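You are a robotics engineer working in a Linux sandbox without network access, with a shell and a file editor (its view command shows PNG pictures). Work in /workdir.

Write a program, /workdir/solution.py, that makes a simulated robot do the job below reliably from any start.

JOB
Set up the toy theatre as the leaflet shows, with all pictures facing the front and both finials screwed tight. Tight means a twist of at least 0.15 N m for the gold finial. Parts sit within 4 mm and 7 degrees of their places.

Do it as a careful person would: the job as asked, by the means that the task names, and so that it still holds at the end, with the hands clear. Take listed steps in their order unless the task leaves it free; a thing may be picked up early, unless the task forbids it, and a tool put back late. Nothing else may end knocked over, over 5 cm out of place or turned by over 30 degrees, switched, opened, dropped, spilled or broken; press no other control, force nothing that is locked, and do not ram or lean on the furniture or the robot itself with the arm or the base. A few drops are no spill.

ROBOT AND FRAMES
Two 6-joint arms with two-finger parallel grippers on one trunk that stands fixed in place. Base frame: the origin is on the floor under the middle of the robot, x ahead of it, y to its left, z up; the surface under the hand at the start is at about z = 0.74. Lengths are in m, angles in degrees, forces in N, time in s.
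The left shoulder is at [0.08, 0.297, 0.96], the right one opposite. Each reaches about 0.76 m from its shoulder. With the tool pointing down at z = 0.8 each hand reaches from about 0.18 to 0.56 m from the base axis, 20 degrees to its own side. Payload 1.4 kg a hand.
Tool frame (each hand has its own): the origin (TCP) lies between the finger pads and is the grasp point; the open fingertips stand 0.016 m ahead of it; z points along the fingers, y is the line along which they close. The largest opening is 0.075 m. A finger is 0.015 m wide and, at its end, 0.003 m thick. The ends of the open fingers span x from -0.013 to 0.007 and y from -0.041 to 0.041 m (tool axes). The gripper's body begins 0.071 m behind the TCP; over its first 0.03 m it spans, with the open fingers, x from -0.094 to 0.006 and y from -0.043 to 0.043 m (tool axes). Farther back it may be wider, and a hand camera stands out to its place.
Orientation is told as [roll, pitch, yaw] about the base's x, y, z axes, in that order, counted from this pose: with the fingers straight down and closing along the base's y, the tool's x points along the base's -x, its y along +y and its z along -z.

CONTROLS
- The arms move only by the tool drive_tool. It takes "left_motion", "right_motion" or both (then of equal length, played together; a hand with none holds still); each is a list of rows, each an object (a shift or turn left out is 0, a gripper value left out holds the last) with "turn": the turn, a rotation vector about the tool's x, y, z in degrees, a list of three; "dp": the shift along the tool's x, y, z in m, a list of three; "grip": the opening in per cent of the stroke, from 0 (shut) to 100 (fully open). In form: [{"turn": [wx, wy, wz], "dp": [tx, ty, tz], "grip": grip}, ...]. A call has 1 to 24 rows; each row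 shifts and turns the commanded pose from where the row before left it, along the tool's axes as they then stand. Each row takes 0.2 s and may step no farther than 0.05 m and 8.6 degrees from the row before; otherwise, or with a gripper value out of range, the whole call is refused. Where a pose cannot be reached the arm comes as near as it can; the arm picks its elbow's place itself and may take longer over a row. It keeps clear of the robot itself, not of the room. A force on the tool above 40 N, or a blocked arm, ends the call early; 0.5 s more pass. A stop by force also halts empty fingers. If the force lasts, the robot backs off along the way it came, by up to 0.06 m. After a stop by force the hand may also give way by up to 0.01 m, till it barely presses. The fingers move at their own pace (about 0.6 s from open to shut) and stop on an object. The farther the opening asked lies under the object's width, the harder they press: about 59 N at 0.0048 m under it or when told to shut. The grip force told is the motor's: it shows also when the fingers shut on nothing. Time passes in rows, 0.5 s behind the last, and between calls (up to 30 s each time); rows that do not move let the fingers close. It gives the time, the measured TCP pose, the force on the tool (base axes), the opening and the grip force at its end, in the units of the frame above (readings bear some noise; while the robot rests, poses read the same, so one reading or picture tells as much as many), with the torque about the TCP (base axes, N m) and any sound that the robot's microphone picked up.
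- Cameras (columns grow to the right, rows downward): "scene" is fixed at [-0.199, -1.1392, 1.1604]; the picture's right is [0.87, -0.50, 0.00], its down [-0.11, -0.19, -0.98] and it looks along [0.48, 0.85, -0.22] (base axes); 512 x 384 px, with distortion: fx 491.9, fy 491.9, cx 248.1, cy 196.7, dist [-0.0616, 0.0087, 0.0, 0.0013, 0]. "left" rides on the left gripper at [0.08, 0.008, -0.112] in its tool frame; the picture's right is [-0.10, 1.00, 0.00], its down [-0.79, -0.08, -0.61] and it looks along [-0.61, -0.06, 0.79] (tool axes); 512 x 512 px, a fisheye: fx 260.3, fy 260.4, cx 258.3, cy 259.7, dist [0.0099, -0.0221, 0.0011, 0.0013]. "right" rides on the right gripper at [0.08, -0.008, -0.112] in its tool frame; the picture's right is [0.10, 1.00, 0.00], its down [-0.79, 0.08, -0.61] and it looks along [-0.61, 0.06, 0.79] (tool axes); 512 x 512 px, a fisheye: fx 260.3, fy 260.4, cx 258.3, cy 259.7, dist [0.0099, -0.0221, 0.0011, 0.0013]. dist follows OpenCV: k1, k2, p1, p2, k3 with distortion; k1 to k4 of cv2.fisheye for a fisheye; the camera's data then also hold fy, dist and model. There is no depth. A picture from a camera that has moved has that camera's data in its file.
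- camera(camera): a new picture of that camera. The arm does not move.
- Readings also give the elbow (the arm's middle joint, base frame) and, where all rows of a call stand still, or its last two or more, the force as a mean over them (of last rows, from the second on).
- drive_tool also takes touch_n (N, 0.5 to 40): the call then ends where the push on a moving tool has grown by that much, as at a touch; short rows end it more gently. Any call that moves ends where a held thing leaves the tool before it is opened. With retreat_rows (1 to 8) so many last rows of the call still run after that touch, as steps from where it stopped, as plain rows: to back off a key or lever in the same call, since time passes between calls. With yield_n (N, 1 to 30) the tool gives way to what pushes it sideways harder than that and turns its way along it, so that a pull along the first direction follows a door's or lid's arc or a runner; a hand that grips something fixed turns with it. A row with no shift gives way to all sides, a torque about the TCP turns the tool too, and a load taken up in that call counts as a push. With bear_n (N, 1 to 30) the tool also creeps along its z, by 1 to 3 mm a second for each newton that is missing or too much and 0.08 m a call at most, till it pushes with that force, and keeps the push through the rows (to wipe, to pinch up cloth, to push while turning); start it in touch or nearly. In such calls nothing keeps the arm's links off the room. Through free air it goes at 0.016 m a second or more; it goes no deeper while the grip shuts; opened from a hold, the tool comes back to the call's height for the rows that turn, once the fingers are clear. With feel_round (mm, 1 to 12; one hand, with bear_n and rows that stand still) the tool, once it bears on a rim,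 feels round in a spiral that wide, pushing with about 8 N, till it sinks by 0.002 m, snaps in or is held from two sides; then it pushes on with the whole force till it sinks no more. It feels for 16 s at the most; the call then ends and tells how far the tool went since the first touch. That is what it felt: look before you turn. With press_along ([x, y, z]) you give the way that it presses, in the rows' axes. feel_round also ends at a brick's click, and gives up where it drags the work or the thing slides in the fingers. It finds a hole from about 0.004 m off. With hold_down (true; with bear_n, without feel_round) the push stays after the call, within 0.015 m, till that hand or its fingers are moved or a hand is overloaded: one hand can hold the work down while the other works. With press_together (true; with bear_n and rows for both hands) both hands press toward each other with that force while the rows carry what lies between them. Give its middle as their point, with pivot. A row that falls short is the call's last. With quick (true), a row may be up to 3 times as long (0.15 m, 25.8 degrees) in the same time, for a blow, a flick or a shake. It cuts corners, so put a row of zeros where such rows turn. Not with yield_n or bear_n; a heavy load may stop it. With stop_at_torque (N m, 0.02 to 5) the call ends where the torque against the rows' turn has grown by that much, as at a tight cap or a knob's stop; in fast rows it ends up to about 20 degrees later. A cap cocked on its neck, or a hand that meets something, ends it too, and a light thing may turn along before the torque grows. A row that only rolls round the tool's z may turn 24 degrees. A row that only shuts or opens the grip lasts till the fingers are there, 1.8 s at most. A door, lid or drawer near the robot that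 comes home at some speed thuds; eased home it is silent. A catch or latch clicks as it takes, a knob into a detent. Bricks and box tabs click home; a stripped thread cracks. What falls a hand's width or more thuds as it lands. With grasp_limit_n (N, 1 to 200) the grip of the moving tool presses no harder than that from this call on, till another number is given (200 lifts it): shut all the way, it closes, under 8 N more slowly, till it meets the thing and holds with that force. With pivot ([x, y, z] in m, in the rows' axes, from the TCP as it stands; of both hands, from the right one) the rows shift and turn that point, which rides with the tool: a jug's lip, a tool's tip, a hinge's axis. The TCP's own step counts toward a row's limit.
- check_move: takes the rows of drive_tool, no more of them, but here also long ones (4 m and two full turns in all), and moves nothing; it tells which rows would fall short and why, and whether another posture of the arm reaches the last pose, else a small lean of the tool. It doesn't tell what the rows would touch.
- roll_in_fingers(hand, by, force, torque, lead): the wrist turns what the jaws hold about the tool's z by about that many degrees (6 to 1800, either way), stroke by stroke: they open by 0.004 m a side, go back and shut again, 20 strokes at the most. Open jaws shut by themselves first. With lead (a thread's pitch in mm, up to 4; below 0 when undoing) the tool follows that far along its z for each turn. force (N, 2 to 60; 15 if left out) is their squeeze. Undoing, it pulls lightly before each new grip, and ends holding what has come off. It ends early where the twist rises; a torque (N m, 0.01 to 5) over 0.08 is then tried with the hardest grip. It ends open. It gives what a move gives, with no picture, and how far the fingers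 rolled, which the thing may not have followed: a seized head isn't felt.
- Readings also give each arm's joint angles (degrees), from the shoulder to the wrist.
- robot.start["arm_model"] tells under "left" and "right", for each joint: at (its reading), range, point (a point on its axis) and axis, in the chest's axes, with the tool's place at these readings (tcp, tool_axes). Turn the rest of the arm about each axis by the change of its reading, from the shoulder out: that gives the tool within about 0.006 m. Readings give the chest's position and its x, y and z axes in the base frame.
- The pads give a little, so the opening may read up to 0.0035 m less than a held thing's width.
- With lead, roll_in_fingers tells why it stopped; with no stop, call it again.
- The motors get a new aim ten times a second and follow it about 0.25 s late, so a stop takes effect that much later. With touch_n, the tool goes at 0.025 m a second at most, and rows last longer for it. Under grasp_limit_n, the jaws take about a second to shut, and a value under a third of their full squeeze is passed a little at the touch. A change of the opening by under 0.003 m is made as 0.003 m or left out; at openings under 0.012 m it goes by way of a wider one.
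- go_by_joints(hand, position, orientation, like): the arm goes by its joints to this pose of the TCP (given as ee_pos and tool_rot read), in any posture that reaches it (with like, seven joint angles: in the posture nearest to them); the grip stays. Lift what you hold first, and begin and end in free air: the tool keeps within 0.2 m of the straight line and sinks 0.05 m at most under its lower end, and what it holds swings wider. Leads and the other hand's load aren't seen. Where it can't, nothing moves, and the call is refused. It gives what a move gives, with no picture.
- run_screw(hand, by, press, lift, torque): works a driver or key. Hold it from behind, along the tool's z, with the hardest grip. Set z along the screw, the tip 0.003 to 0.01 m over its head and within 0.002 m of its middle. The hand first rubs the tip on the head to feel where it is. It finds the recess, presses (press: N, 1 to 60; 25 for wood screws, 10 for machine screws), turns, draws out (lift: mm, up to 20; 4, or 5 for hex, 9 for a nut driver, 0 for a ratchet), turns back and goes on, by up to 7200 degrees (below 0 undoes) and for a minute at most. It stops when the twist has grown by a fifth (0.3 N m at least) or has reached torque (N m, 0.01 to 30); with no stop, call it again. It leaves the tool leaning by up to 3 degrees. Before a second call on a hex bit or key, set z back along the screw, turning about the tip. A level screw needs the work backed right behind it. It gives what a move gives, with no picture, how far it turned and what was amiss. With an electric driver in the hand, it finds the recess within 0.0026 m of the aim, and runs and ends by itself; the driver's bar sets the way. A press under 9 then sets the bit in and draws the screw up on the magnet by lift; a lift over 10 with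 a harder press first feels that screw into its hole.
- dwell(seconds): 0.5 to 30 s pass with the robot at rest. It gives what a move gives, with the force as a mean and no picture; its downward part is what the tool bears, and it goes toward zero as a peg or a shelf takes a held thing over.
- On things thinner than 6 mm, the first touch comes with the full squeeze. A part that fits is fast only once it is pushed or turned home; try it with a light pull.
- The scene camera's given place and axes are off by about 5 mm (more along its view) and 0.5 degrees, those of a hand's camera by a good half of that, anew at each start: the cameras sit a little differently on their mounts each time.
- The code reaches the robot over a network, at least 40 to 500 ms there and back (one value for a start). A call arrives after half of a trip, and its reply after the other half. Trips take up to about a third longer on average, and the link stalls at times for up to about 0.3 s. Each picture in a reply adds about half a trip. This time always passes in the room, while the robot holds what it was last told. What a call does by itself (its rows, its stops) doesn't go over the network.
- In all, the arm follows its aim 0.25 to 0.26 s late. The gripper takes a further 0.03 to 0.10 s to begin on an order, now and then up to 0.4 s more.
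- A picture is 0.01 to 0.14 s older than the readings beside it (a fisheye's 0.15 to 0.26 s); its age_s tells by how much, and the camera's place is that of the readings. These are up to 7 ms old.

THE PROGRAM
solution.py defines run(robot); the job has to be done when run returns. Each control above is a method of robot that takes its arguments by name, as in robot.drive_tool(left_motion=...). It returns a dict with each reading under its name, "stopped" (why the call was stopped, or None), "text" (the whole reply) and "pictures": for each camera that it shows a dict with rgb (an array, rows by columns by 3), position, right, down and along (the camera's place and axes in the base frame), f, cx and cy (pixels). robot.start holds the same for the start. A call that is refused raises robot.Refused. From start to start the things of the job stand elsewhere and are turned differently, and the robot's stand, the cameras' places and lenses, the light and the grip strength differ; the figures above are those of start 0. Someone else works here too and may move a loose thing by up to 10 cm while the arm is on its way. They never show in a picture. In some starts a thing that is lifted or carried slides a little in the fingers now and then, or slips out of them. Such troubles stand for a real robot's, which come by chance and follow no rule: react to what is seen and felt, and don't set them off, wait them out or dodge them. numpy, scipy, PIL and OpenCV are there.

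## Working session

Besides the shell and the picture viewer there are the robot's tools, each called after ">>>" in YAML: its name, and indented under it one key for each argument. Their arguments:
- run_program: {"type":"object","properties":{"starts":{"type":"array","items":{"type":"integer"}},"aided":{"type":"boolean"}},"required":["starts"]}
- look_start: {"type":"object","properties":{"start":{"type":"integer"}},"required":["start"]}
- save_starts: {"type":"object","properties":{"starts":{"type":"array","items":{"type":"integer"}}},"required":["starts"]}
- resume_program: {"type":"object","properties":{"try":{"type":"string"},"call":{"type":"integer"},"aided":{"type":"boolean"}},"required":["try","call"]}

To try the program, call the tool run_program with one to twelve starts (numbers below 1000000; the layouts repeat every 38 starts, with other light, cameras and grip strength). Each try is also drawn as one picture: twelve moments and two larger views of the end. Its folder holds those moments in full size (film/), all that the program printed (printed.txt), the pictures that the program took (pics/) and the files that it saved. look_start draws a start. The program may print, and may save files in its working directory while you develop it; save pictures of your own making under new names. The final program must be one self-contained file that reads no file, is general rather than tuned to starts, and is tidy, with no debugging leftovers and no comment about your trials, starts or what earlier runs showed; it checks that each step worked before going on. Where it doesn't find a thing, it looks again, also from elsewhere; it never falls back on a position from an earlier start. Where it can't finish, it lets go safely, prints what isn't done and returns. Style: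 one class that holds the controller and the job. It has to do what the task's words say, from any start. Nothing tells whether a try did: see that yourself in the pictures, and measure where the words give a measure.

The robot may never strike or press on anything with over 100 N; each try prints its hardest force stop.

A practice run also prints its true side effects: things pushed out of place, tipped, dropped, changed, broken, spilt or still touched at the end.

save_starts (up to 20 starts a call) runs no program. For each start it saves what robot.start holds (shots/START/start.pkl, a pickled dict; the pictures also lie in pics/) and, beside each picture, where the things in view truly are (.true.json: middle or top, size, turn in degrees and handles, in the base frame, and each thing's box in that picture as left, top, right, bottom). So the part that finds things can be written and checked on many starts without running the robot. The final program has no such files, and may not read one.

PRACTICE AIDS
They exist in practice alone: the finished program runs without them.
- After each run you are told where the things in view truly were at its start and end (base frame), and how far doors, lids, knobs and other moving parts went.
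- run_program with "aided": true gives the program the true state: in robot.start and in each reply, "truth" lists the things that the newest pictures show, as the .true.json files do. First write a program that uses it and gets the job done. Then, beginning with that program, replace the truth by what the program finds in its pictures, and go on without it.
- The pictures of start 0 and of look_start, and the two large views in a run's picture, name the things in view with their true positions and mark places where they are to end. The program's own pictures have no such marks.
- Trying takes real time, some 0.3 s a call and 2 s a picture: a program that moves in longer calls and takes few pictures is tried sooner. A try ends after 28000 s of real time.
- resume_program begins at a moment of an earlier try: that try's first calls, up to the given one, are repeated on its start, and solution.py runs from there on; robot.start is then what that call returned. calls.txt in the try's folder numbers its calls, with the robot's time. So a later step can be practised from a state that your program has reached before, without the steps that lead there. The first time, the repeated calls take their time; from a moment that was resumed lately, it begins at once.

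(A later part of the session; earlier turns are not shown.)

>>> run_program:
  starts: [125,126,165,166,168,170,172,173,174,176,177,178]

```text
start 125: the program ran to its end; ended at 1423 s after 807 calls; force stops 0; side effects: none; picture: runs/040_start125/film.png
truly, at the start (base frame, m): flower bank cutout middle [0.283, 0.22, 0.765], turned -90.0 degrees; creature cutout middle [0.337, 0.219, 0.796], turned -90.0 degrees; oak tree cutout middle [0.393, 0.27, 0.804], turned -90.0 degrees; pine tree cutout middle [0.393, 0.17, 0.8], turned -90.0 degrees; tower cutout middle [0.39, -0.315, 0.81], turned -90.0 degrees; mountain cutout middle [0.451, 0.22, 0.791], turned -90.0 degrees; night sky cutout middle [0.509, 0.22, 0.815], turned -90.0 degrees; left curtain post middle [0.581, -0.238, 0.748], turned 170.0 degrees; right curtain post middle [0.485, -0.389, 0.754], turned 85.0 degrees; theatre arch middle [0.395, -0.2, 0.774], turned 180.0 degrees; gold finial middle [0.318, -0.24, 0.759], turned 111.0 degrees; gold finial middle [0.328, -0.3, 0.759], turned 93.0 degrees; theatre parts board middle [0.395, -0.03, 0.752], turned -90.0 degrees; theatre stage middle [0.42, -0.03, 0.755], turned -90.0 degrees
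truly, at the end (base frame, m): flower bank cutout middle [0.37, -0.029, 0.772], turned -90.0 degrees; creature cutout middle [0.394, -0.033, 0.804], turned -91.0 degrees; oak tree cutout middle [0.419, 0.028, 0.811], turned -91.0 degrees; pine tree cutout middle [0.418, -0.102, 0.807], turned -90.0 degrees; tower cutout middle [0.442, -0.072, 0.817], turned -90.0 degrees; mountain cutout middle [0.466, -0.03, 0.799], turned -90.0 degrees; night sky cutout middle [0.49, -0.03, 0.823], turned -90.0 degrees; left curtain post middle [0.35, 0.058, 0.834], turned -94.0 degrees; right curtain post middle [0.351, -0.117, 0.834], turned -93.0 degrees; theatre arch middle [0.348, -0.03, 0.908], turned -90.0 degrees; gold finial middle [0.351, 0.071, 0.921], turned -96.0 degrees; gold finial middle [0.35, -0.129, 0.921], turned -173.0 degrees; folded red t-shirt middle [0.55, -0.565, 0.771], turned -89.0 degrees; folded red t-shirt middle [0.56, -0.561, 0.75], turned -91.0 degrees; theatre stage middle [0.42, -0.03, 0.755], turned -90.0 degrees; theatre parts board middle [0.395, -0.03, 0.752], turned -90.0 degrees
The theatre is set up.
real 2845s

start 126: the program ran to its end; ended at 1874 s after 1054 calls; force stops 0; side effects: none; picture: runs/040_start126/film.png
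truly, at the start (base frame, m): flower bank cutout middle [0.383, 0.27, 0.765], turned -90.0 degrees; creature cutout middle [0.437, 0.269, 0.796], turned -90.0 degrees; oak tree cutout middle [0.493, 0.32, 0.804], turned -90.0 degrees; pine tree cutout middle [0.493, 0.22, 0.8], turned -90.0 degrees; tower cutout middle [0.49, -0.265, 0.81], turned -90.0 degrees; mountain cutout middle [0.551, 0.27, 0.791], turned -90.0 degrees; night sky cutout middle [0.609, 0.27, 0.815], turned -90.0 degrees; left curtain post middle [0.595, -0.223, 0.829], turned -90.0 degrees; right curtain post middle [0.5, -0.341, 0.767], turned 103.0 degrees; theatre arch middle [0.495, -0.15, 0.774], turned -180.0 degrees; gold finial middle [0.4, -0.215, 0.759], turned -90.0 degrees; gold finial middle [0.4, -0.295, 0.759], turned -90.0 degrees; theatre parts board middle [0.495, 0.02, 0.752], turned -90.0 degrees; theatre stage middle [0.52, 0.02, 0.755], turned -90.0 degrees; folded red t-shirt middle [0.65, -0.515, 0.771], turned -89.0 degrees; folded red t-shirt middle [0.66, -0.511, 0.75], turned -91.0 degrees
truly, at the end (base frame, m): flower bank cutout middle [0.447, 0.014, 0.772], turned -80.0 degrees; creature cutout middle [0.417, 0.001, 0.771], turned -74.0 degrees; oak tree cutout middle [0.484, 0.08, 0.811], turned -80.0 degrees; pine tree cutout middle [0.507, -0.049, 0.807], turned -80.0 degrees; tower cutout middle [0.525, -0.015, 0.817], turned -80.0 degrees; mountain cutout middle [0.542, 0.03, 0.799], turned -80.0 degrees; night sky cutout middle [0.565, 0.035, 0.823], turned -80.0 degrees; left curtain post middle [0.412, 0.096, 0.834], turned -83.0 degrees; right curtain post middle [0.443, -0.075, 0.834], turned -83.0 degrees; theatre arch middle [0.425, 0.01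, 0.908], turned -80.0 degrees; gold finial middle [0.41, 0.109, 0.921], turned -82.0 degrees; gold finial middle [0.444, -0.088, 0.921], turned -55.0 degrees
setback: the tower has moved
setback: the tower has moved
setback: no hand can take the creature to its place
setback: no hand can take the creature to its place
setback: no hand can take the creature to its place
setback: no hand can take the creature to its place
setback: no hand can take the creature to its place
giving up
Not done: creature
real 3727s

start 165: the program ran to its end; ended at 1562 s after 831 calls; force stops 0; side effects: none; picture: runs/040_start165/film.png
truly, at the start (base frame, m): flower bank cutout middle [0.383, 0.27, 0.765], turned -90.0 degrees; creature cutout middle [0.437, 0.269, 0.796], turned -90.0 degrees; oak tree cutout middle [0.493, 0.32, 0.804], turned -90.0 degrees; pine tree cutout middle [0.493, 0.22, 0.8], turned -90.0 degrees; tower cutout middle [0.49, -0.265, 0.81], turned -90.0 degrees; mountain cutout middle [0.551, 0.27, 0.791], turned -90.0 degrees; night sky cutout middle [0.609, 0.27, 0.815], turned -90.0 degrees; left curtain post middle [0.647, -0.285, 0.754], turned 42.0 degrees; right curtain post middle [0.349, -0.301, 0.754], turned -12.0 degrees; theatre arch middle [0.495, -0.15, 0.774], turned -180.0 degrees; gold finial middle [0.394, -0.202, 0.759], turned -100.0 degrees; gold finial middle [0.4, -0.295, 0.759], turned -90.0 degrees; theatre parts board middle [0.495, 0.02, 0.752], turned -90.0 degrees; theatre stage middle [0.52, 0.02, 0.755], turned -90.0 degrees
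truly, at the end (base frame, m): flower bank cutout middle [0.467, 0.009, 0.772], turned -90.0 degrees; creature cutout middle [0.491, 0.007, 0.804], turned -90.0 degrees; oak tree cutout middle [0.515, 0.068, 0.811], turned -90.0 degrees; pine tree cutout middle [0.516, -0.062, 0.807], turned -90.0 degrees; tower cutout middle [0.54, -0.032, 0.817], turned -89.0 degrees; mountain cutout middle [0.563, 0.01, 0.799], turned -90.0 degrees; night sky cutout middle [0.587, 0.011, 0.823], turned -89.0 degrees; left curtain post middle [0.446, 0.096, 0.834], turned -93.0 degrees; right curtain post middle [0.449, -0.077, 0.834], turned -92.0 degrees; theatre arch middle [0.445, 0.009, 0.908], turned -90.0 degrees; gold finial middle [0.448, -0.09, 0.921], turned -86.0 degrees; gold finial middle [0.447, 0.109, 0.921], turned 44.0 degrees
setback: the tower doesn't sit right
The theatre is set up.
real 3221s

start 166: the program ran to its end; ended at 1202 s after 656 calls; force stops 0; side effects: none; picture: runs/040_start166/film.png
truly, at the start (base frame, m): flower bank cutout middle [0.333, 0.22, 0.765], turned -90.0 degrees; creature cutout middle [0.387, 0.219, 0.796], turned -90.0 degrees; oak tree cutout middle [0.443, 0.27, 0.804], turned -90.0 degrees; pine tree cutout middle [0.443, 0.17, 0.8], turned -90.0 degrees; tower cutout middle [0.44, -0.315, 0.81], turned -90.0 degrees; mountain cutout middle [0.501, 0.22, 0.791], turned -90.0 degrees; night sky cutout middle [0.559, 0.22, 0.815], turned -90.0 degrees; left curtain post middle [0.545, -0.273, 0.829], turned -90.0 degrees; right curtain post middle [0.304, -0.313, 0.754], turned 57.0 degrees; theatre arch middle [0.445, -0.2, 0.774], turned 180.0 degrees; gold finial middle [0.365,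 -0.271, 0.759], turned -69.0 degrees; gold finial middle [0.374, -0.315, 0.759], turned 101.0 degrees; theatre parts board middle [0.445, -0.03, 0.752], turned -90.0 degrees; theatre stage middle [0.47, -0.03, 0.755], turned -90.0 degrees
truly, at the end (base frame, m): flower bank cutout middle [0.421, -0.03, 0.772], turned -90.0 degrees; creature cutout middle [0.444, -0.033, 0.804], turned -90.0 degrees; oak tree cutout middle [0.469, 0.028, 0.811], turned -90.0 degrees; pine tree cutout middle [0.468, -0.102, 0.807], turned -90.0 degrees; tower cutout middle [0.492, -0.072, 0.817], turned -90.0 degrees; mountain cutout middle [0.516, -0.03, 0.799], turned -90.0 degrees; night sky cutout middle [0.54, -0.031, 0.823], turned -90.0 degrees; left curtain post middle [0.4, 0.057, 0.834], turned -94.0 degrees; right curtain post middle [0.401, -0.117, 0.834], turned -93.0 degrees; theatre arch middle [0.398, -0.03, 0.908], turned -90.0 degrees; gold finial middle [0.4, -0.13, 0.921], turned -45.0 degrees; gold finial middle [0.401, 0.07, 0.921], turned 119.0 degrees; folded red t-shirt middle [0.6, -0.565, 0.771], turned -89.0 degrees; folded red t-shirt middle [0.61, -0.561, 0.75], turned -91.0 degrees; theatre stage middle [0.47, -0.03, 0.755], turned -90.0 degrees; theatre parts board middle [0.445, -0.03, 0.752], turned -90.0 degrees
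The theatre is set up.
real 2516s

start 168: the program ran to its end; ended at 1432 s after 791 calls; force stops 0; side effects: none; picture: runs/040_start168/film.png
truly, at the start (base frame, m): flower bank cutout middle [0.383, 0.32, 0.765], turned -90.0 degrees; creature cutout middle [0.437, 0.319, 0.796], turned -90.0 degrees; oak tree cutout middle [0.493, 0.37, 0.804], turned -90.0 degrees; pine tree cutout middle [0.493, 0.27, 0.8], turned -90.0 degrees; tower cutout middle [0.49, -0.215, 0.81], turned -90.0 degrees; mountain cutout middle [0.551, 0.32, 0.791], turned -90.0 degrees; night sky cutout middle [0.609, 0.32, 0.815], turned -90.0 degrees; left curtain post middle [0.353, 0.001, 0.754], turned 133.0 degrees; right curtain post middle [0.562, -0.289, 0.754], turned 82.0 degrees; theatre arch middle [0.495, -0.1, 0.774], turned -180.0 degrees; gold finial middle [0.436, -0.147, 0.759], turned -150.0 degrees; gold finial middle [0.418, -0.222, 0.759], turned -65.0 degrees; theatre parts board middle [0.495, 0.07, 0.752], turned -90.0 degrees; theatre stage middle [0.52, 0.07, 0.755], turned -90.0 degrees; folded red t-shirt middle [0.65, -0.464, 0.771], turned -89.0 degrees; folded red t-shirt middle [0.66, -0.46, 0.75], turned -91.0 degrees
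truly, at the end (base frame, m): flower bank cutout middle [0.471, 0.063, 0.772], turned -90.0 degrees; creature cutout middle [0.495, 0.06, 0.804], turned -90.0 degrees; oak tree cutout middle [0.519, 0.121, 0.811], turned -90.0 degrees; pine tree cutout middle [0.519, -0.009, 0.807], turned -90.0 degrees; tower cutout middle [0.543, 0.021, 0.817], turned -90.0 degrees; mountain cutout middle [0.567, 0.063, 0.799], turned -90.0 degrees; night sky cutout middle [0.591, 0.063, 0.823], turned -90.0 degrees; left curtain post middle [0.45, 0.15, 0.834], turned -93.0 degrees; right curtain post middle [0.451, -0.024, 0.834], turned -89.0 degrees; theatre arch middle [0.45, 0.063, 0.908], turned -90.0 degrees; gold finial middle [0.451, 0.163, 0.921], turned -72.0 degrees; gold finial middle [0.451, -0.037, 0.921], turned 33.0 degrees; theatre parts board middle [0.495, 0.063, 0.752], turned -90.0 degrees; theatre stage middle [0.521, 0.063, 0.755], turned -90.0 degrees; folded red t-shirt middle [0.65, -0.464, 0.771], turned -89.0 degrees
The theatre is set up.
real 3004s

start 170: the program ran to its end; ended at 1687 s after 921 calls; force stops 0; side effects: none; picture: runs/040_start170/film.png
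truly, at the start (base frame, m): flower bank cutout middle [0.383, 0.32, 0.765], turned -90.0 degrees; creature cutout middle [0.437, 0.319, 0.796], turned -90.0 degrees; oak tree cutout middle [0.493, 0.37, 0.804], turned -90.0 degrees; pine tree cutout middle [0.493, 0.27, 0.8], turned -90.0 degrees; tower cutout middle [0.49, -0.215, 0.81], turned -90.0 degrees; mountain cutout middle [0.551, 0.32, 0.791], turned -90.0 degrees; night sky cutout middle [0.609, 0.32, 0.815], turned -90.0 degrees; left curtain post middle [0.595, -0.173, 0.829], turned -90.0 degrees; right curtain post middle [0.631, -0.264, 0.754], turned 152.0 degrees; theatre arch middle [0.495, -0.1, 0.774], turned 180.0 degrees; gold finial middle [0.4, -0.165, 0.759], turned -90.0 degrees; gold finial middle [0.403, -0.232, 0.759], turned 11.0 degrees; theatre parts board middle [0.495, 0.07, 0.752], turned -90.0 degrees; folded red t-shirt middle [0.65, -0.465, 0.771], turned -89.0 degrees; theatre stage middle [0.52, 0.07, 0.755], turned -90.0 degrees; folded red t-shirt middle [0.66, -0.461, 0.75], turned -91.0 degrees
truly, at the end (base frame, m): flower bank cutout middle [0.468, 0.055, 0.772], turned -90.0 degrees; creature cutout middle [0.492, 0.053, 0.804], turned -90.0 degrees; oak tree cutout middle [0.512, 0.114, 0.811], turned -90.0 degrees; pine tree cutout middle [0.516, -0.016, 0.807], turned -90.0 degrees; tower cutout middle [0.54, 0.014, 0.817], turned -90.0 degrees; mountain cutout middle [0.564, 0.056, 0.799], turned -90.0 degrees; night sky cutout middle [0.588, 0.056, 0.823], turned -90.0 degrees; left curtain post middle [0.447, 0.142, 0.834], turned -93.0 degrees; right curtain post middle [0.449, -0.032, 0.834], turned -92.0 degrees; theatre arch middle [0.446, 0.055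, 0.908], turned -89.0 degrees; gold finial middle [0.447, 0.155, 0.921], turned -12.0 degrees; gold finial middle [0.448, -0.045, 0.921], turned 42.0 degrees; theatre parts board middle [0.493, 0.057, 0.752], turned -90.0 degrees; folded red t-shirt middle [0.65, -0.465, 0.771], turned -89.0 degrees; theatre stage middle [0.518, 0.056, 0.755], turned -90.0 degrees
The theatre is set up.
real 3550s

start 172: the program ran to its end; ended at 1540 s after 800 calls; force stops 0; side effects: none; picture: runs/040_start172/film.png
truly, at the start (base frame, m): flower bank cutout middle [0.383, 0.17, 0.765], turned -90.0 degrees; creature cutout middle [0.437, 0.169, 0.796], turned -90.0 degrees; oak tree cutout middle [0.493, 0.22, 0.804], turned -90.0 degrees; pine tree cutout middle [0.493, 0.12, 0.8], turned -90.0 degrees; tower cutout middle [0.49, -0.365, 0.81], turned -90.0 degrees; mountain cutout middle [0.551, 0.17, 0.791], turned -90.0 degrees; night sky cutout middle [0.609, 0.17, 0.815], turned -90.0 degrees; left curtain post middle [0.646, -0.419, 0.754], turned 171.0 degrees; right curtain post middle [0.389, -0.459, 0.754], turned 38.0 degrees; theatre arch middle [0.495, -0.25, 0.774], turned 180.0 degrees; gold finial middle [0.4, -0.315, 0.759], turned -90.0 degrees; gold finial middle [0.4, -0.395, 0.759], turned -90.0 degrees
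truly, at the end (base frame, m): flower bank cutout middle [0.471, -0.087, 0.772], turned -90.0 degrees; creature cutout middle [0.495, -0.09, 0.804], turned -90.0 degrees; oak tree cutout middle [0.519, -0.029, 0.811], turned -91.0 degrees; pine tree cutout middle [0.518, -0.159, 0.807], turned -90.0 degrees; tower cutout middle [0.543, -0.129, 0.817], turned -90.0 degrees; mountain cutout middle [0.567, -0.087, 0.799], turned -90.0 degrees; night sky cutout middle [0.591, -0.087, 0.823], turned -90.0 degrees; left curtain post middle [0.45, 0.0, 0.834], turned -93.0 degrees; right curtain post middle [0.451, -0.174, 0.834], turned -93.0 degrees; theatre arch middle [0.448, -0.087, 0.908], turned -90.0 degrees; gold finial middle [0.45, -0.187, 0.921], turned -79.0 degrees; gold finial middle [0.451, 0.013, 0.921], turned -40.0 degrees; theatre parts board middle [0.495, -0.087, 0.752], turned -90.0 degrees; theatre stage middle [0.521, -0.087, 0.755], turned -90.0 degrees
The theatre is set up.
real 3029s

start 173: the program ran to its end; ended at 1768 s after 836 calls; force stops 0; side effects: none; picture: runs/040_start173/film.png
truly, at the start (base frame, m): flower bank cutout middle [0.383, 0.27, 0.765], turned -90.0 degrees; creature cutout middle [0.437, 0.269, 0.796], turned -90.0 degrees; oak tree cutout middle [0.493, 0.32, 0.804], turned -90.0 degrees; pine tree cutout middle [0.493, 0.22, 0.8], turned -90.0 degrees; tower cutout middle [0.49, -0.265, 0.81], turned -90.0 degrees; mountain cutout middle [0.551, 0.27, 0.791], turned -90.0 degrees; night sky cutout middle [0.609, 0.27, 0.815], turned -90.0 degrees; left curtain post middle [0.652, -0.374, 0.748], turned 111.0 degrees; right curtain post middle [0.429, -0.344, 0.754], turned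 164.0 degrees; theatre arch middle [0.495, -0.15, 0.774], turned -180.0 degrees; gold finial middle [0.4, -0.215, 0.759], turned -90.0 degrees; gold finial middle [0.4, -0.295, 0.759], turned -90.0 degrees; folded red t-shirt middle [0.65, -0.514, 0.771], turned -89.0 degrees; folded red t-shirt middle [0.66, -0.51, 0.75], turned -91.0 degrees
truly, at the end (base frame, m): flower bank cutout middle [0.472, 0.01, 0.772], turned -90.0 degrees; creature cutout middle [0.496, 0.007, 0.804], turned -90.0 degrees; oak tree cutout middle [0.519, 0.068, 0.811], turned -90.0 degrees; pine tree cutout middle [0.519, -0.062, 0.807], turned -90.0 degrees; tower cutout middle [0.544, -0.032, 0.817], turned -90.0 degrees; mountain cutout middle [0.567, 0.01, 0.799], turned -90.0 degrees; night sky cutout middle [0.592, 0.01, 0.823], turned -90.0 degrees; left curtain post middle [0.451, 0.097, 0.834], turned -94.0 degrees; right curtain post middle [0.452, -0.077, 0.834], turned -93.0 degrees; theatre arch middle [0.449, 0.009, 0.908], turned -90.0 degrees; gold finial middle [0.451, -0.09, 0.921], turned -85.0 degrees; gold finial middle [0.452, 0.11, 0.921], turned -59.0 degrees
setback: the pine tree doesn't sit right
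setback: the left finial isn't seen where it should be
The theatre is set up.
real 3527s

start 174: the program ran to its end; ended at 1612 s after 758 calls; force stops 0; side effects: none; picture: runs/040_start174/film.png
truly, at the start (base frame, m): flower bank cutout middle [0.383, 0.17, 0.765], turned -90.0 degrees; creature cutout middle [0.437, 0.169, 0.796], turned -90.0 degrees; oak tree cutout middle [0.493, 0.22, 0.804], turned -90.0 degrees; pine tree cutout middle [0.493, 0.12, 0.8], turned -90.0 degrees; tower cutout middle [0.49, -0.365, 0.81], turned -90.0 degrees; mountain cutout middle [0.551, 0.17, 0.791], turned -90.0 degrees; night sky cutout middle [0.609, 0.17, 0.815], turned -90.0 degrees; left curtain post middle [0.595, -0.323, 0.829], turned -90.0 degrees; right curtain post middle [0.355, -0.399, 0.754], turned 36.0 degrees; theatre arch middle [0.495, -0.25, 0.774], turned -180.0 degrees; gold finial middle [0.4, -0.315, 0.759], turned -90.0 degrees; gold finial middle [0.4, -0.395, 0.759], turned -90.0 degrees; theatre parts board middle [0.495, -0.08, 0.752], turned -90.0 degrees; theatre stage middle [0.52, -0.08, 0.755], turned -90.0 degrees
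truly, at the end (base frame, m): flower bank cutout middle [0.471, -0.088, 0.772], turned -90.0 degrees; creature cutout middle [0.495, -0.091, 0.804], turned -90.0 degrees; oak tree cutout middle [0.52, -0.03, 0.811], turned -90.0 degrees; pine tree cutout middle [0.519, -0.16, 0.807], turned -90.0 degrees; tower cutout middle [0.543, -0.13, 0.817], turned -90.0 degrees; mountain cutout middle [0.567, -0.088, 0.799], turned -90.0 degrees; night sky cutout middle [0.591, -0.088, 0.823], turned -90.0 degrees; left curtain post middle [0.451, -0.001, 0.834], turned -93.0 degrees; right curtain post middle [0.452, -0.175, 0.834], turned -93.0 degrees; theatre arch middle [0.449, -0.088, 0.908], turned -90.0 degrees; gold finial middle [0.451, -0.188, 0.921], turned 66.0 degrees; gold finial middle [0.452, 0.012, 0.921], turned 39.0 degrees; theatre parts board middle [0.496, -0.088, 0.752], turned -90.0 degrees; theatre stage middle [0.521, -0.088, 0.755], turned -90.0 degrees
The theatre is set up.
real 3212s

start 176: the program ran to its end; ended at 1689 s after 780 calls; force stops 0; side effects: none; picture: runs/040_start176/film.png
truly, at the start (base frame, m): flower bank cutout middle [0.283, 0.12, 0.765], turned -90.0 degrees; creature cutout middle [0.337, 0.119, 0.796], turned -90.0 degrees; oak tree cutout middle [0.393, 0.17, 0.804], turned -90.0 degrees; pine tree cutout middle [0.393, 0.07, 0.8], turned -90.0 degrees; tower cutout middle [0.39, -0.415, 0.81], turned -90.0 degrees; mountain cutout middle [0.451, 0.12, 0.791], turned -90.0 degrees; night sky cutout middle [0.509, 0.12, 0.815], turned -90.0 degrees; left curtain post middle [0.495, -0.373, 0.829], turned -90.0 degrees; right curtain post middle [0.259, -0.485, 0.754], turned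 -5.0 degrees; theatre arch middle [0.395, -0.3, 0.774], turned 180.0 degrees; gold finial middle [0.287, -0.375, 0.759], turned -127.0 degrees; gold finial middle [0.3, -0.445, 0.759], turned -90.0 degrees; theatre parts board middle [0.395, -0.13, 0.752], turned -90.0 degrees; theatre stage middle [0.42, -0.13, 0.755], turned -90.0 degrees; folded red t-shirt middle [0.55, -0.665, 0.771], turned -89.0 degrees; folded red t-shirt middle [0.56, -0.661, 0.75], turned -91.0 degrees
truly, at the end (base frame, m): flower bank cutout middle [0.37, -0.13, 0.772], turned -90.0 degrees; creature cutout middle [0.394, -0.134, 0.804], turned -90.0 degrees; oak tree cutout middle [0.418, -0.072, 0.811], turned -90.0 degrees; pine tree cutout middle [0.418, -0.202, 0.807], turned -90.0 degrees; tower cutout middle [0.441, -0.261, 0.774], turned 92.0 degrees; mountain cutout middle [0.466, -0.13, 0.799], turned -90.0 degrees; night sky cutout middle [0.49, -0.13, 0.823], turned -90.0 degrees; left curtain post middle [0.35, -0.043, 0.835], turned -93.0 degrees; right curtain post middle [0.351, -0.217, 0.835], turned -93.0 degrees; theatre arch middle [0.348, -0.131, 0.908], turned -90.0 degrees; gold finial middle [0.351, -0.23, 0.921], turned -31.0 degrees; gold finial middle [0.35, -0.03, 0.921], turned 32.0 degrees; theatre stage middle [0.42, -0.13, 0.755], turned -90.0 degrees; theatre parts board middle [0.395, -0.13, 0.752], turned -90.0 degrees
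setback: the tower isn't found
setback: the tower isn't found
setback: the tower isn't found
setback: the tower isn't found
setback: the tower isn't found
giving up
Not done: tower
real 3066s

start 177: the program ran to its end; ended at 1409 s after 668 calls; force stops 0; side effects: none; picture: runs/040_start177/film.png
truly, at the start (base frame, m): flower bank cutout middle [0.333, 0.22, 0.765], turned -90.0 degrees; creature cutout middle [0.387, 0.219, 0.796], turned -90.0 degrees; oak tree cutout middle [0.443, 0.27, 0.804], turned -90.0 degrees; pine tree cutout middle [0.443, 0.17, 0.8], turned -90.0 degrees; tower cutout middle [0.44, -0.315, 0.81], turned -90.0 degrees; mountain cutout middle [0.501, 0.22, 0.791], turned -90.0 degrees; night sky cutout middle [0.559, 0.22, 0.815], turned -90.0 degrees; left curtain post middle [0.302, -0.191, 0.755], turned -23.0 degrees; right curtain post middle [0.307, -0.411, 0.754], turned -36.0 degrees; theatre arch middle [0.445, -0.2, 0.774], turned -180.0 degrees; gold finial middle [0.35, -0.265, 0.759], turned -90.0 degrees; gold finial middle [0.356, -0.332, 0.759], turned 54.0 degrees; theatre parts board middle [0.445, -0.03, 0.752], turned -90.0 degrees; theatre stage middle [0.47, -0.03, 0.755], turned -90.0 degrees
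truly, at the end (base frame, m): flower bank cutout middle [0.42, -0.03, 0.772], turned -90.0 degrees; creature cutout middle [0.444, -0.033, 0.804], turned -90.0 degrees; oak tree cutout middle [0.469, 0.028, 0.811], turned -91.0 degrees; pine tree cutout middle [0.468, -0.102, 0.807], turned -90.0 degrees; tower cutout middle [0.492, -0.072, 0.817], turned -90.0 degrees; mountain cutout middle [0.516, -0.03, 0.799], turned -90.0 degrees; night sky cutout middle [0.54, -0.03, 0.823], turned -90.0 degrees; left curtain post middle [0.4, 0.057, 0.835], turned -94.0 degrees; right curtain post middle [0.4, -0.117, 0.835], turned -93.0 degrees; theatre arch middle [0.398, -0.03, 0.908], turned -90.0 degrees; gold finial middle [0.399, -0.13, 0.921], turned -29.0 degrees; gold finial middle [0.4, 0.07, 0.921], turned -158.0 degrees; folded red t-shirt middle [0.6, -0.564, 0.771], turned -89.0 degrees; theatre stage middle [0.47, -0.03, 0.755], turned -90.0 degrees; theatre parts board middle [0.445, -0.03, 0.752], turned -90.0 degrees; folded red t-shirt middle [0.61, -0.56, 0.75], turned -91.0 degrees
The theatre is set up.
real 2722s

start 178: the program ran to its end; ended at 1591 s after 883 calls; force stops 0; side effects: none; picture: runs/040_start178/film.png
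truly, at the start (base frame, m): flower bank cutout middle [0.283, 0.17, 0.765], turned -90.0 degrees; creature cutout middle [0.337, 0.169, 0.796], turned -90.0 degrees; oak tree cutout middle [0.393, 0.22, 0.804], turned -90.0 degrees; pine tree cutout middle [0.393, 0.12, 0.8], turned -90.0 degrees; tower cutout middle [0.39, -0.365, 0.81], turned -90.0 degrees; mountain cutout middle [0.451, 0.17, 0.791], turned -90.0 degrees; night sky cutout middle [0.509, 0.17, 0.815], turned -90.0 degrees; left curtain post middle [0.562, -0.385, 0.751], turned 178.0 degrees; right curtain post middle [0.505, -0.436, 0.755], turned -10.0 degrees; theatre arch middle [0.395, -0.25, 0.774], turned 180.0 degrees; gold finial middle [0.3, -0.315, 0.759], turned -90.0 degrees; gold finial middle [0.293, -0.407, 0.759], turned 163.0 degrees; theatre parts board middle [0.395, -0.08, 0.752], turned -90.0 degrees; theatre stage middle [0.42, -0.08, 0.755], turned -90.0 degrees; folded red t-shirt middle [0.55, -0.615, 0.771], turned -89.0 degrees; folded red t-shirt middle [0.56, -0.611, 0.75], turned -91.0 degrees
truly, at the end (base frame, m): flower bank cutout middle [0.37, -0.08, 0.772], turned -90.0 degrees; creature cutout middle [0.394, -0.083, 0.804], turned -90.0 degrees; oak tree cutout middle [0.418, -0.021, 0.811], turned -90.0 degrees; pine tree cutout middle [0.418, -0.151, 0.807], turned -91.0 degrees; tower cutout middle [0.442, -0.122, 0.817], turned -90.0 degrees; mountain cutout middle [0.466, -0.08, 0.799], turned -90.0 degrees; night sky cutout middle [0.49, -0.08, 0.823], turned -90.0 degrees; left curtain post middle [0.35, 0.008, 0.834], turned -94.0 degrees; right curtain post middle [0.35, -0.166, 0.834], turned -93.0 degrees; theatre arch middle [0.348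, -0.08, 0.908], turned -90.0 degrees; gold finial middle [0.349, -0.179, 0.921], turned 0.0 degrees; gold finial middle [0.35, 0.021, 0.921], turned 3.0 degrees; theatre stage middle [0.42, -0.08, 0.755], turned -90.0 degrees; theatre parts board middle [0.395, -0.08, 0.752], turned -90.0 degrees; folded red t-shirt middle [0.55, -0.615, 0.771], turned -89.0 degrees; folded red t-shirt middle [0.56, -0.611, 0.75], turned -91.0 degrees
The theatre is set up.
real 3188s
```

```bash
cd /workdir; grep -n '!!\|== checkpoint' runs/040_start126/log.txt runs/040_start176/log.txt runs/040_start165/log.txt runs/040_start173/log.txt | cut -c15-140 | sed 's/log.txt://'
```

```text
126/35:== checkpoint 10 step t=24.4
126/39:== checkpoint 10 flower bank t=24.4
126/90:== checkpoint 39 creature t=91.3
126/145:== checkpoint 73 pine tree t=136.7
126/196:== checkpoint 102 oak tree t=174.8
126/252:== checkpoint 139 tower t=224.7
126/277:#152 !! insert: the tower has moved
126/278:== checkpoint 152 RECOVER t=247.7
126/291:#164 !! hand_over: the tower has moved
126/292:== checkpoint 164 RECOVER t=264.1
126/375:== checkpoint 230 mountain t=346.5
126/428:== checkpoint 261 night sky t=391.7
126/566:== checkpoint 333 left post t=529.5
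126/615:== checkpoint 361 right post t=572.1
126/684:== checkpoint 408 arch t=641.5
126/776:== checkpoint 476 right finial t=715.5
126/937:== checkpoint 642 left finial t=1038.0
126/1266:== checkpoint 946 step t=1516.8
126/1310:== checkpoint 980 step t=1564.4
126/1392:== checkpoint 1002 creature t=1637.7
126/1405:#1002 !! install: no hand can take the creature to its place
126/1406:== checkpoint 1002 RECOVER t=1637.7
126/1455:#1014 !! install: no hand can take the creature to its place
126/1456:== checkpoint 1014 RECOVER t=1682.8
126/1505:#1027 !! install: no hand can take the creature to its place
126/1506:== checkpoint 1027 RECOVER t=1737.5
126/1555:#1039 !! install: no hand can take the creature to its place
126/1556:== checkpoint 1039 RECOVER t=1786.8
126/1605:#1052 !! install: no hand can take the creature to its place
126/1616:== checkpoint 1054 end t=1873.5
176/35:== checkpoint 12 step t=31.3
176/39:== checkpoint 12 flower bank t=31.3
176/91:== checkpoint 42 creature t=107.3
176/146:== checkpoint 75 pine tree t=160.8
176/197:== checkpoint 104 oak tree t=207.7
176/249:== checkpoint 134 tower t=257.1
176/301:== checkpoint 165 mountain t=306.8
176/353:== checkpoint 195 night sky t=355.0
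176/407:== checkpoint 225 left post t=402.1
176/463:== checkpoint 259 right post t=456.0
176/543:== checkpoint 318 arch t=558.9
176/640:== checkpoint 393 right finial t=652.3
176/777:== checkpoint 525 left finial t=965.5
176/912:== checkpoint 654 step t=1277.5
176/915:== checkpoint 654 step t=1277.5
176/1038:== checkpoint 687 tower t=1390.2
176/1040:#687 !! install: the tower isn't found
176/1041:== checkpoint 687 RECOVER t=1390.2
176/1113:#711 !! install: the tower isn't found
176/1114:== checkpoint 711 RECOVER t=1466.1
176/1186:#733 !! install: the tower isn't found
176/1187:== checkpoint 733 RECOVER t=1536.3
176/1260:#755 !! install: the tower isn't found
176/1261:== checkpoint 755 RECOVER t=1600.7
176/1333:#778 !! install: the tower isn't found
176/1344:== checkpoint 780 end t=1688.6
165/35:== checkpoint 10 step t=26.3
165/39:== checkpoint 10 flower bank t=26.3
165/88:== checkpoint 39 creature t=95.2
165/139:== checkpoint 69 pine tree t=138.6
165/194:== checkpoint 102 oak tree t=184.9
165/243:== checkpoint 132 tower t=225.2
165/322:#191 !! install: the tower doesn't sit right
165/323:== checkpoint 191 RECOVER t=307.9
165/363:== checkpoint 204 mountain t=335.0
165/439:== checkpoint 261 night sky t=454.0
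165/592:== checkpoint 347 left post t=614.4
165/654:== checkpoint 388 right post t=682.7
165/729:== checkpoint 441 arch t=759.8
165/788:== checkpoint 477 right finial t=812.9
165/922:== checkpoint 611 left finial t=1111.8
165/1123:== checkpoint 789 step t=1472.4
165/1165:== checkpoint 821 step t=1518.9
165/1208:== checkpoint 831 end t=1562.0
173/41:== checkpoint 15 step t=35.3
173/45:== checkpoint 15 flower bank t=35.3
173/93:== checkpoint 43 creature t=104.6
173/144:== checkpoint 73 pine tree t=146.9
173/210:#120 !! install: the pine tree doesn't sit right
173/211:== checkpoint 120 RECOVER t=217.3
173/251:== checkpoint 133 oak tree t=242.6
173/311:== checkpoint 175 tower t=334.7
173/369:== checkpoint 214 mountain t=390.7
173/505:== checkpoint 286 night sky t=562.9
173/636:== checkpoint 349 right post t=701.4
173/709:== checkpoint 400 left post t=782.2
173/775:== checkpoint 444 arch t=865.5
173/833:== checkpoint 479 right finial t=923.0
173/958:== checkpoint 599 left finial t=1216.9
173/1008:#620 !! take: the left finial isn't seen where it should be
173/1009:== checkpoint 620 RECOVER t=1274.9
173/1212:== checkpoint 793 step t=1667.9
173/1255:== checkpoint 826 step t=1724.4
173/1298:== checkpoint 836 end t=1768.1
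```

View /workdir/runs/040_start176/film.png

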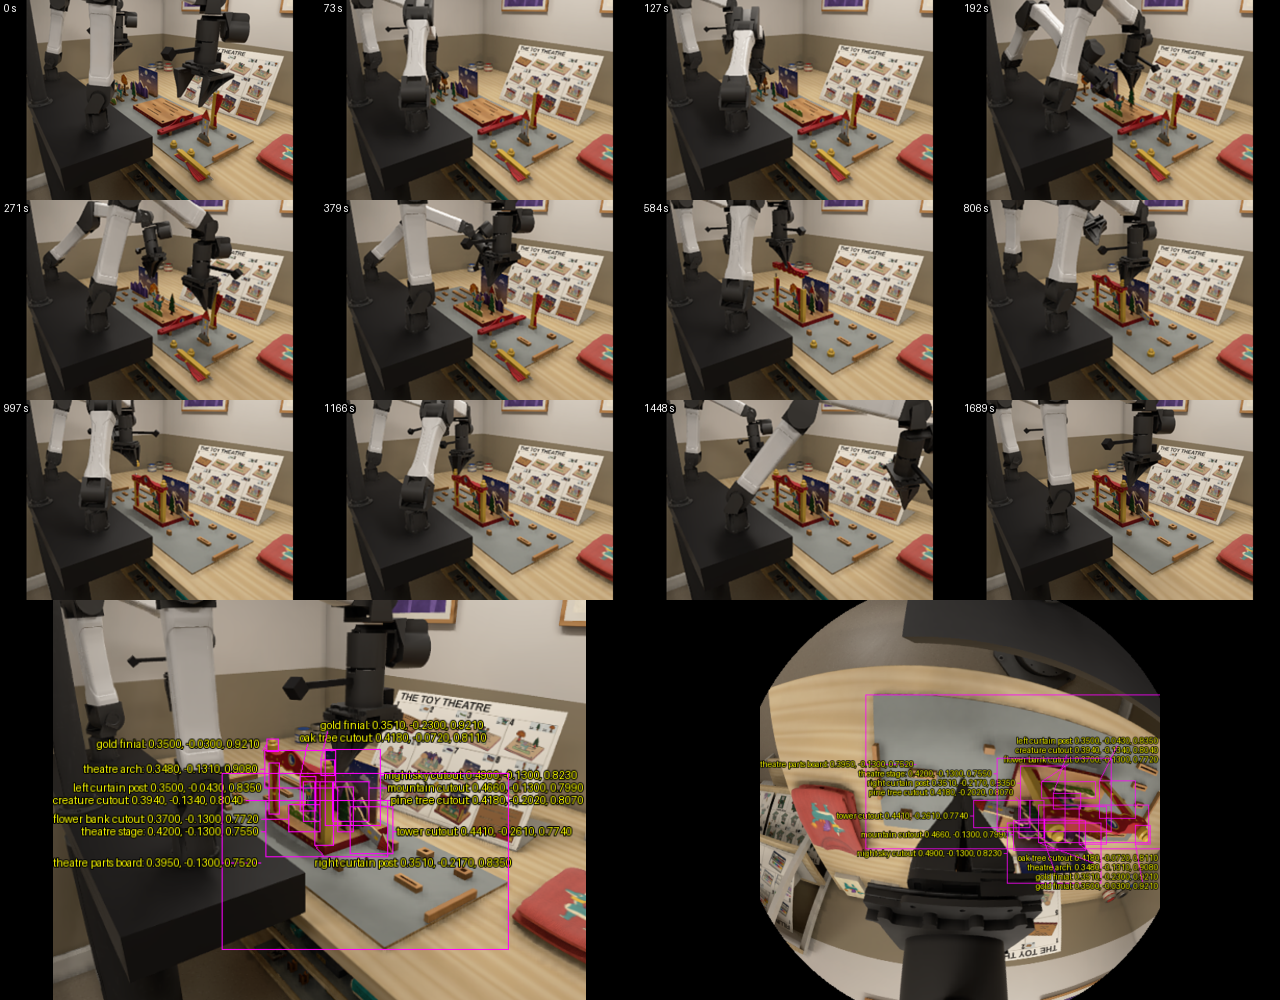

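```bash
cd /workdir; wc -l dev/*.py; grep -n '!!\|== checkpoint' runs/040_start176/log.txt | head -40
```

```text
   242 dev/arm.py
    98 dev/base.py
    23 dev/dbg.py
   155 dev/find.py
   114 dev/harness.py
  1114 dev/job.py
   149 dev/kit.py
    50 dev/mfit.py
    33 dev/off.py
   125 dev/plan.py
    34 dev/quick.py
    21 dev/replay.py
   409 dev/see.py
     9 dev/truth.py
    50 dev/vis.py
  2626 total
35:== checkpoint 12 step t=31.3
39:== checkpoint 12 flower bank t=31.3
91:== checkpoint 42 creature t=107.3
146:== checkpoint 75 pine tree t=160.8
197:== checkpoint 104 oak tree t=207.7
249:== checkpoint 134 tower t=257.1
301:== checkpoint 165 mountain t=306.8
353:== checkpoint 195 night sky t=355.0
407:== checkpoint 225 left post t=402.1
463:== checkpoint 259 right post t=456.0
543:== checkpoint 318 arch t=558.9
640:== checkpoint 393 right finial t=652.3
777:== checkpoint 525 left finial t=965.5
912:== checkpoint 654 step t=1277.5
915:== checkpoint 654 step t=1277.5
1038:== checkpoint 687 tower t=1390.2
1040:#687 !! install: the tower isn't found
1041:== checkpoint 687 RECOVER t=1390.2
1113:#711 !! install: the tower isn't found
1114:== checkpoint 711 RECOVER t=1466.1
1186:#733 !! install: the tower isn't found
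1187:== checkpoint 733 RECOVER t=1536.3
1260:#755 !! install: the tower isn't found
1261:== checkpoint 755 RECOVER t=1600.7
1333:#778 !! install: the tower isn't found
1344:== checkpoint 780 end t=1688.6
```

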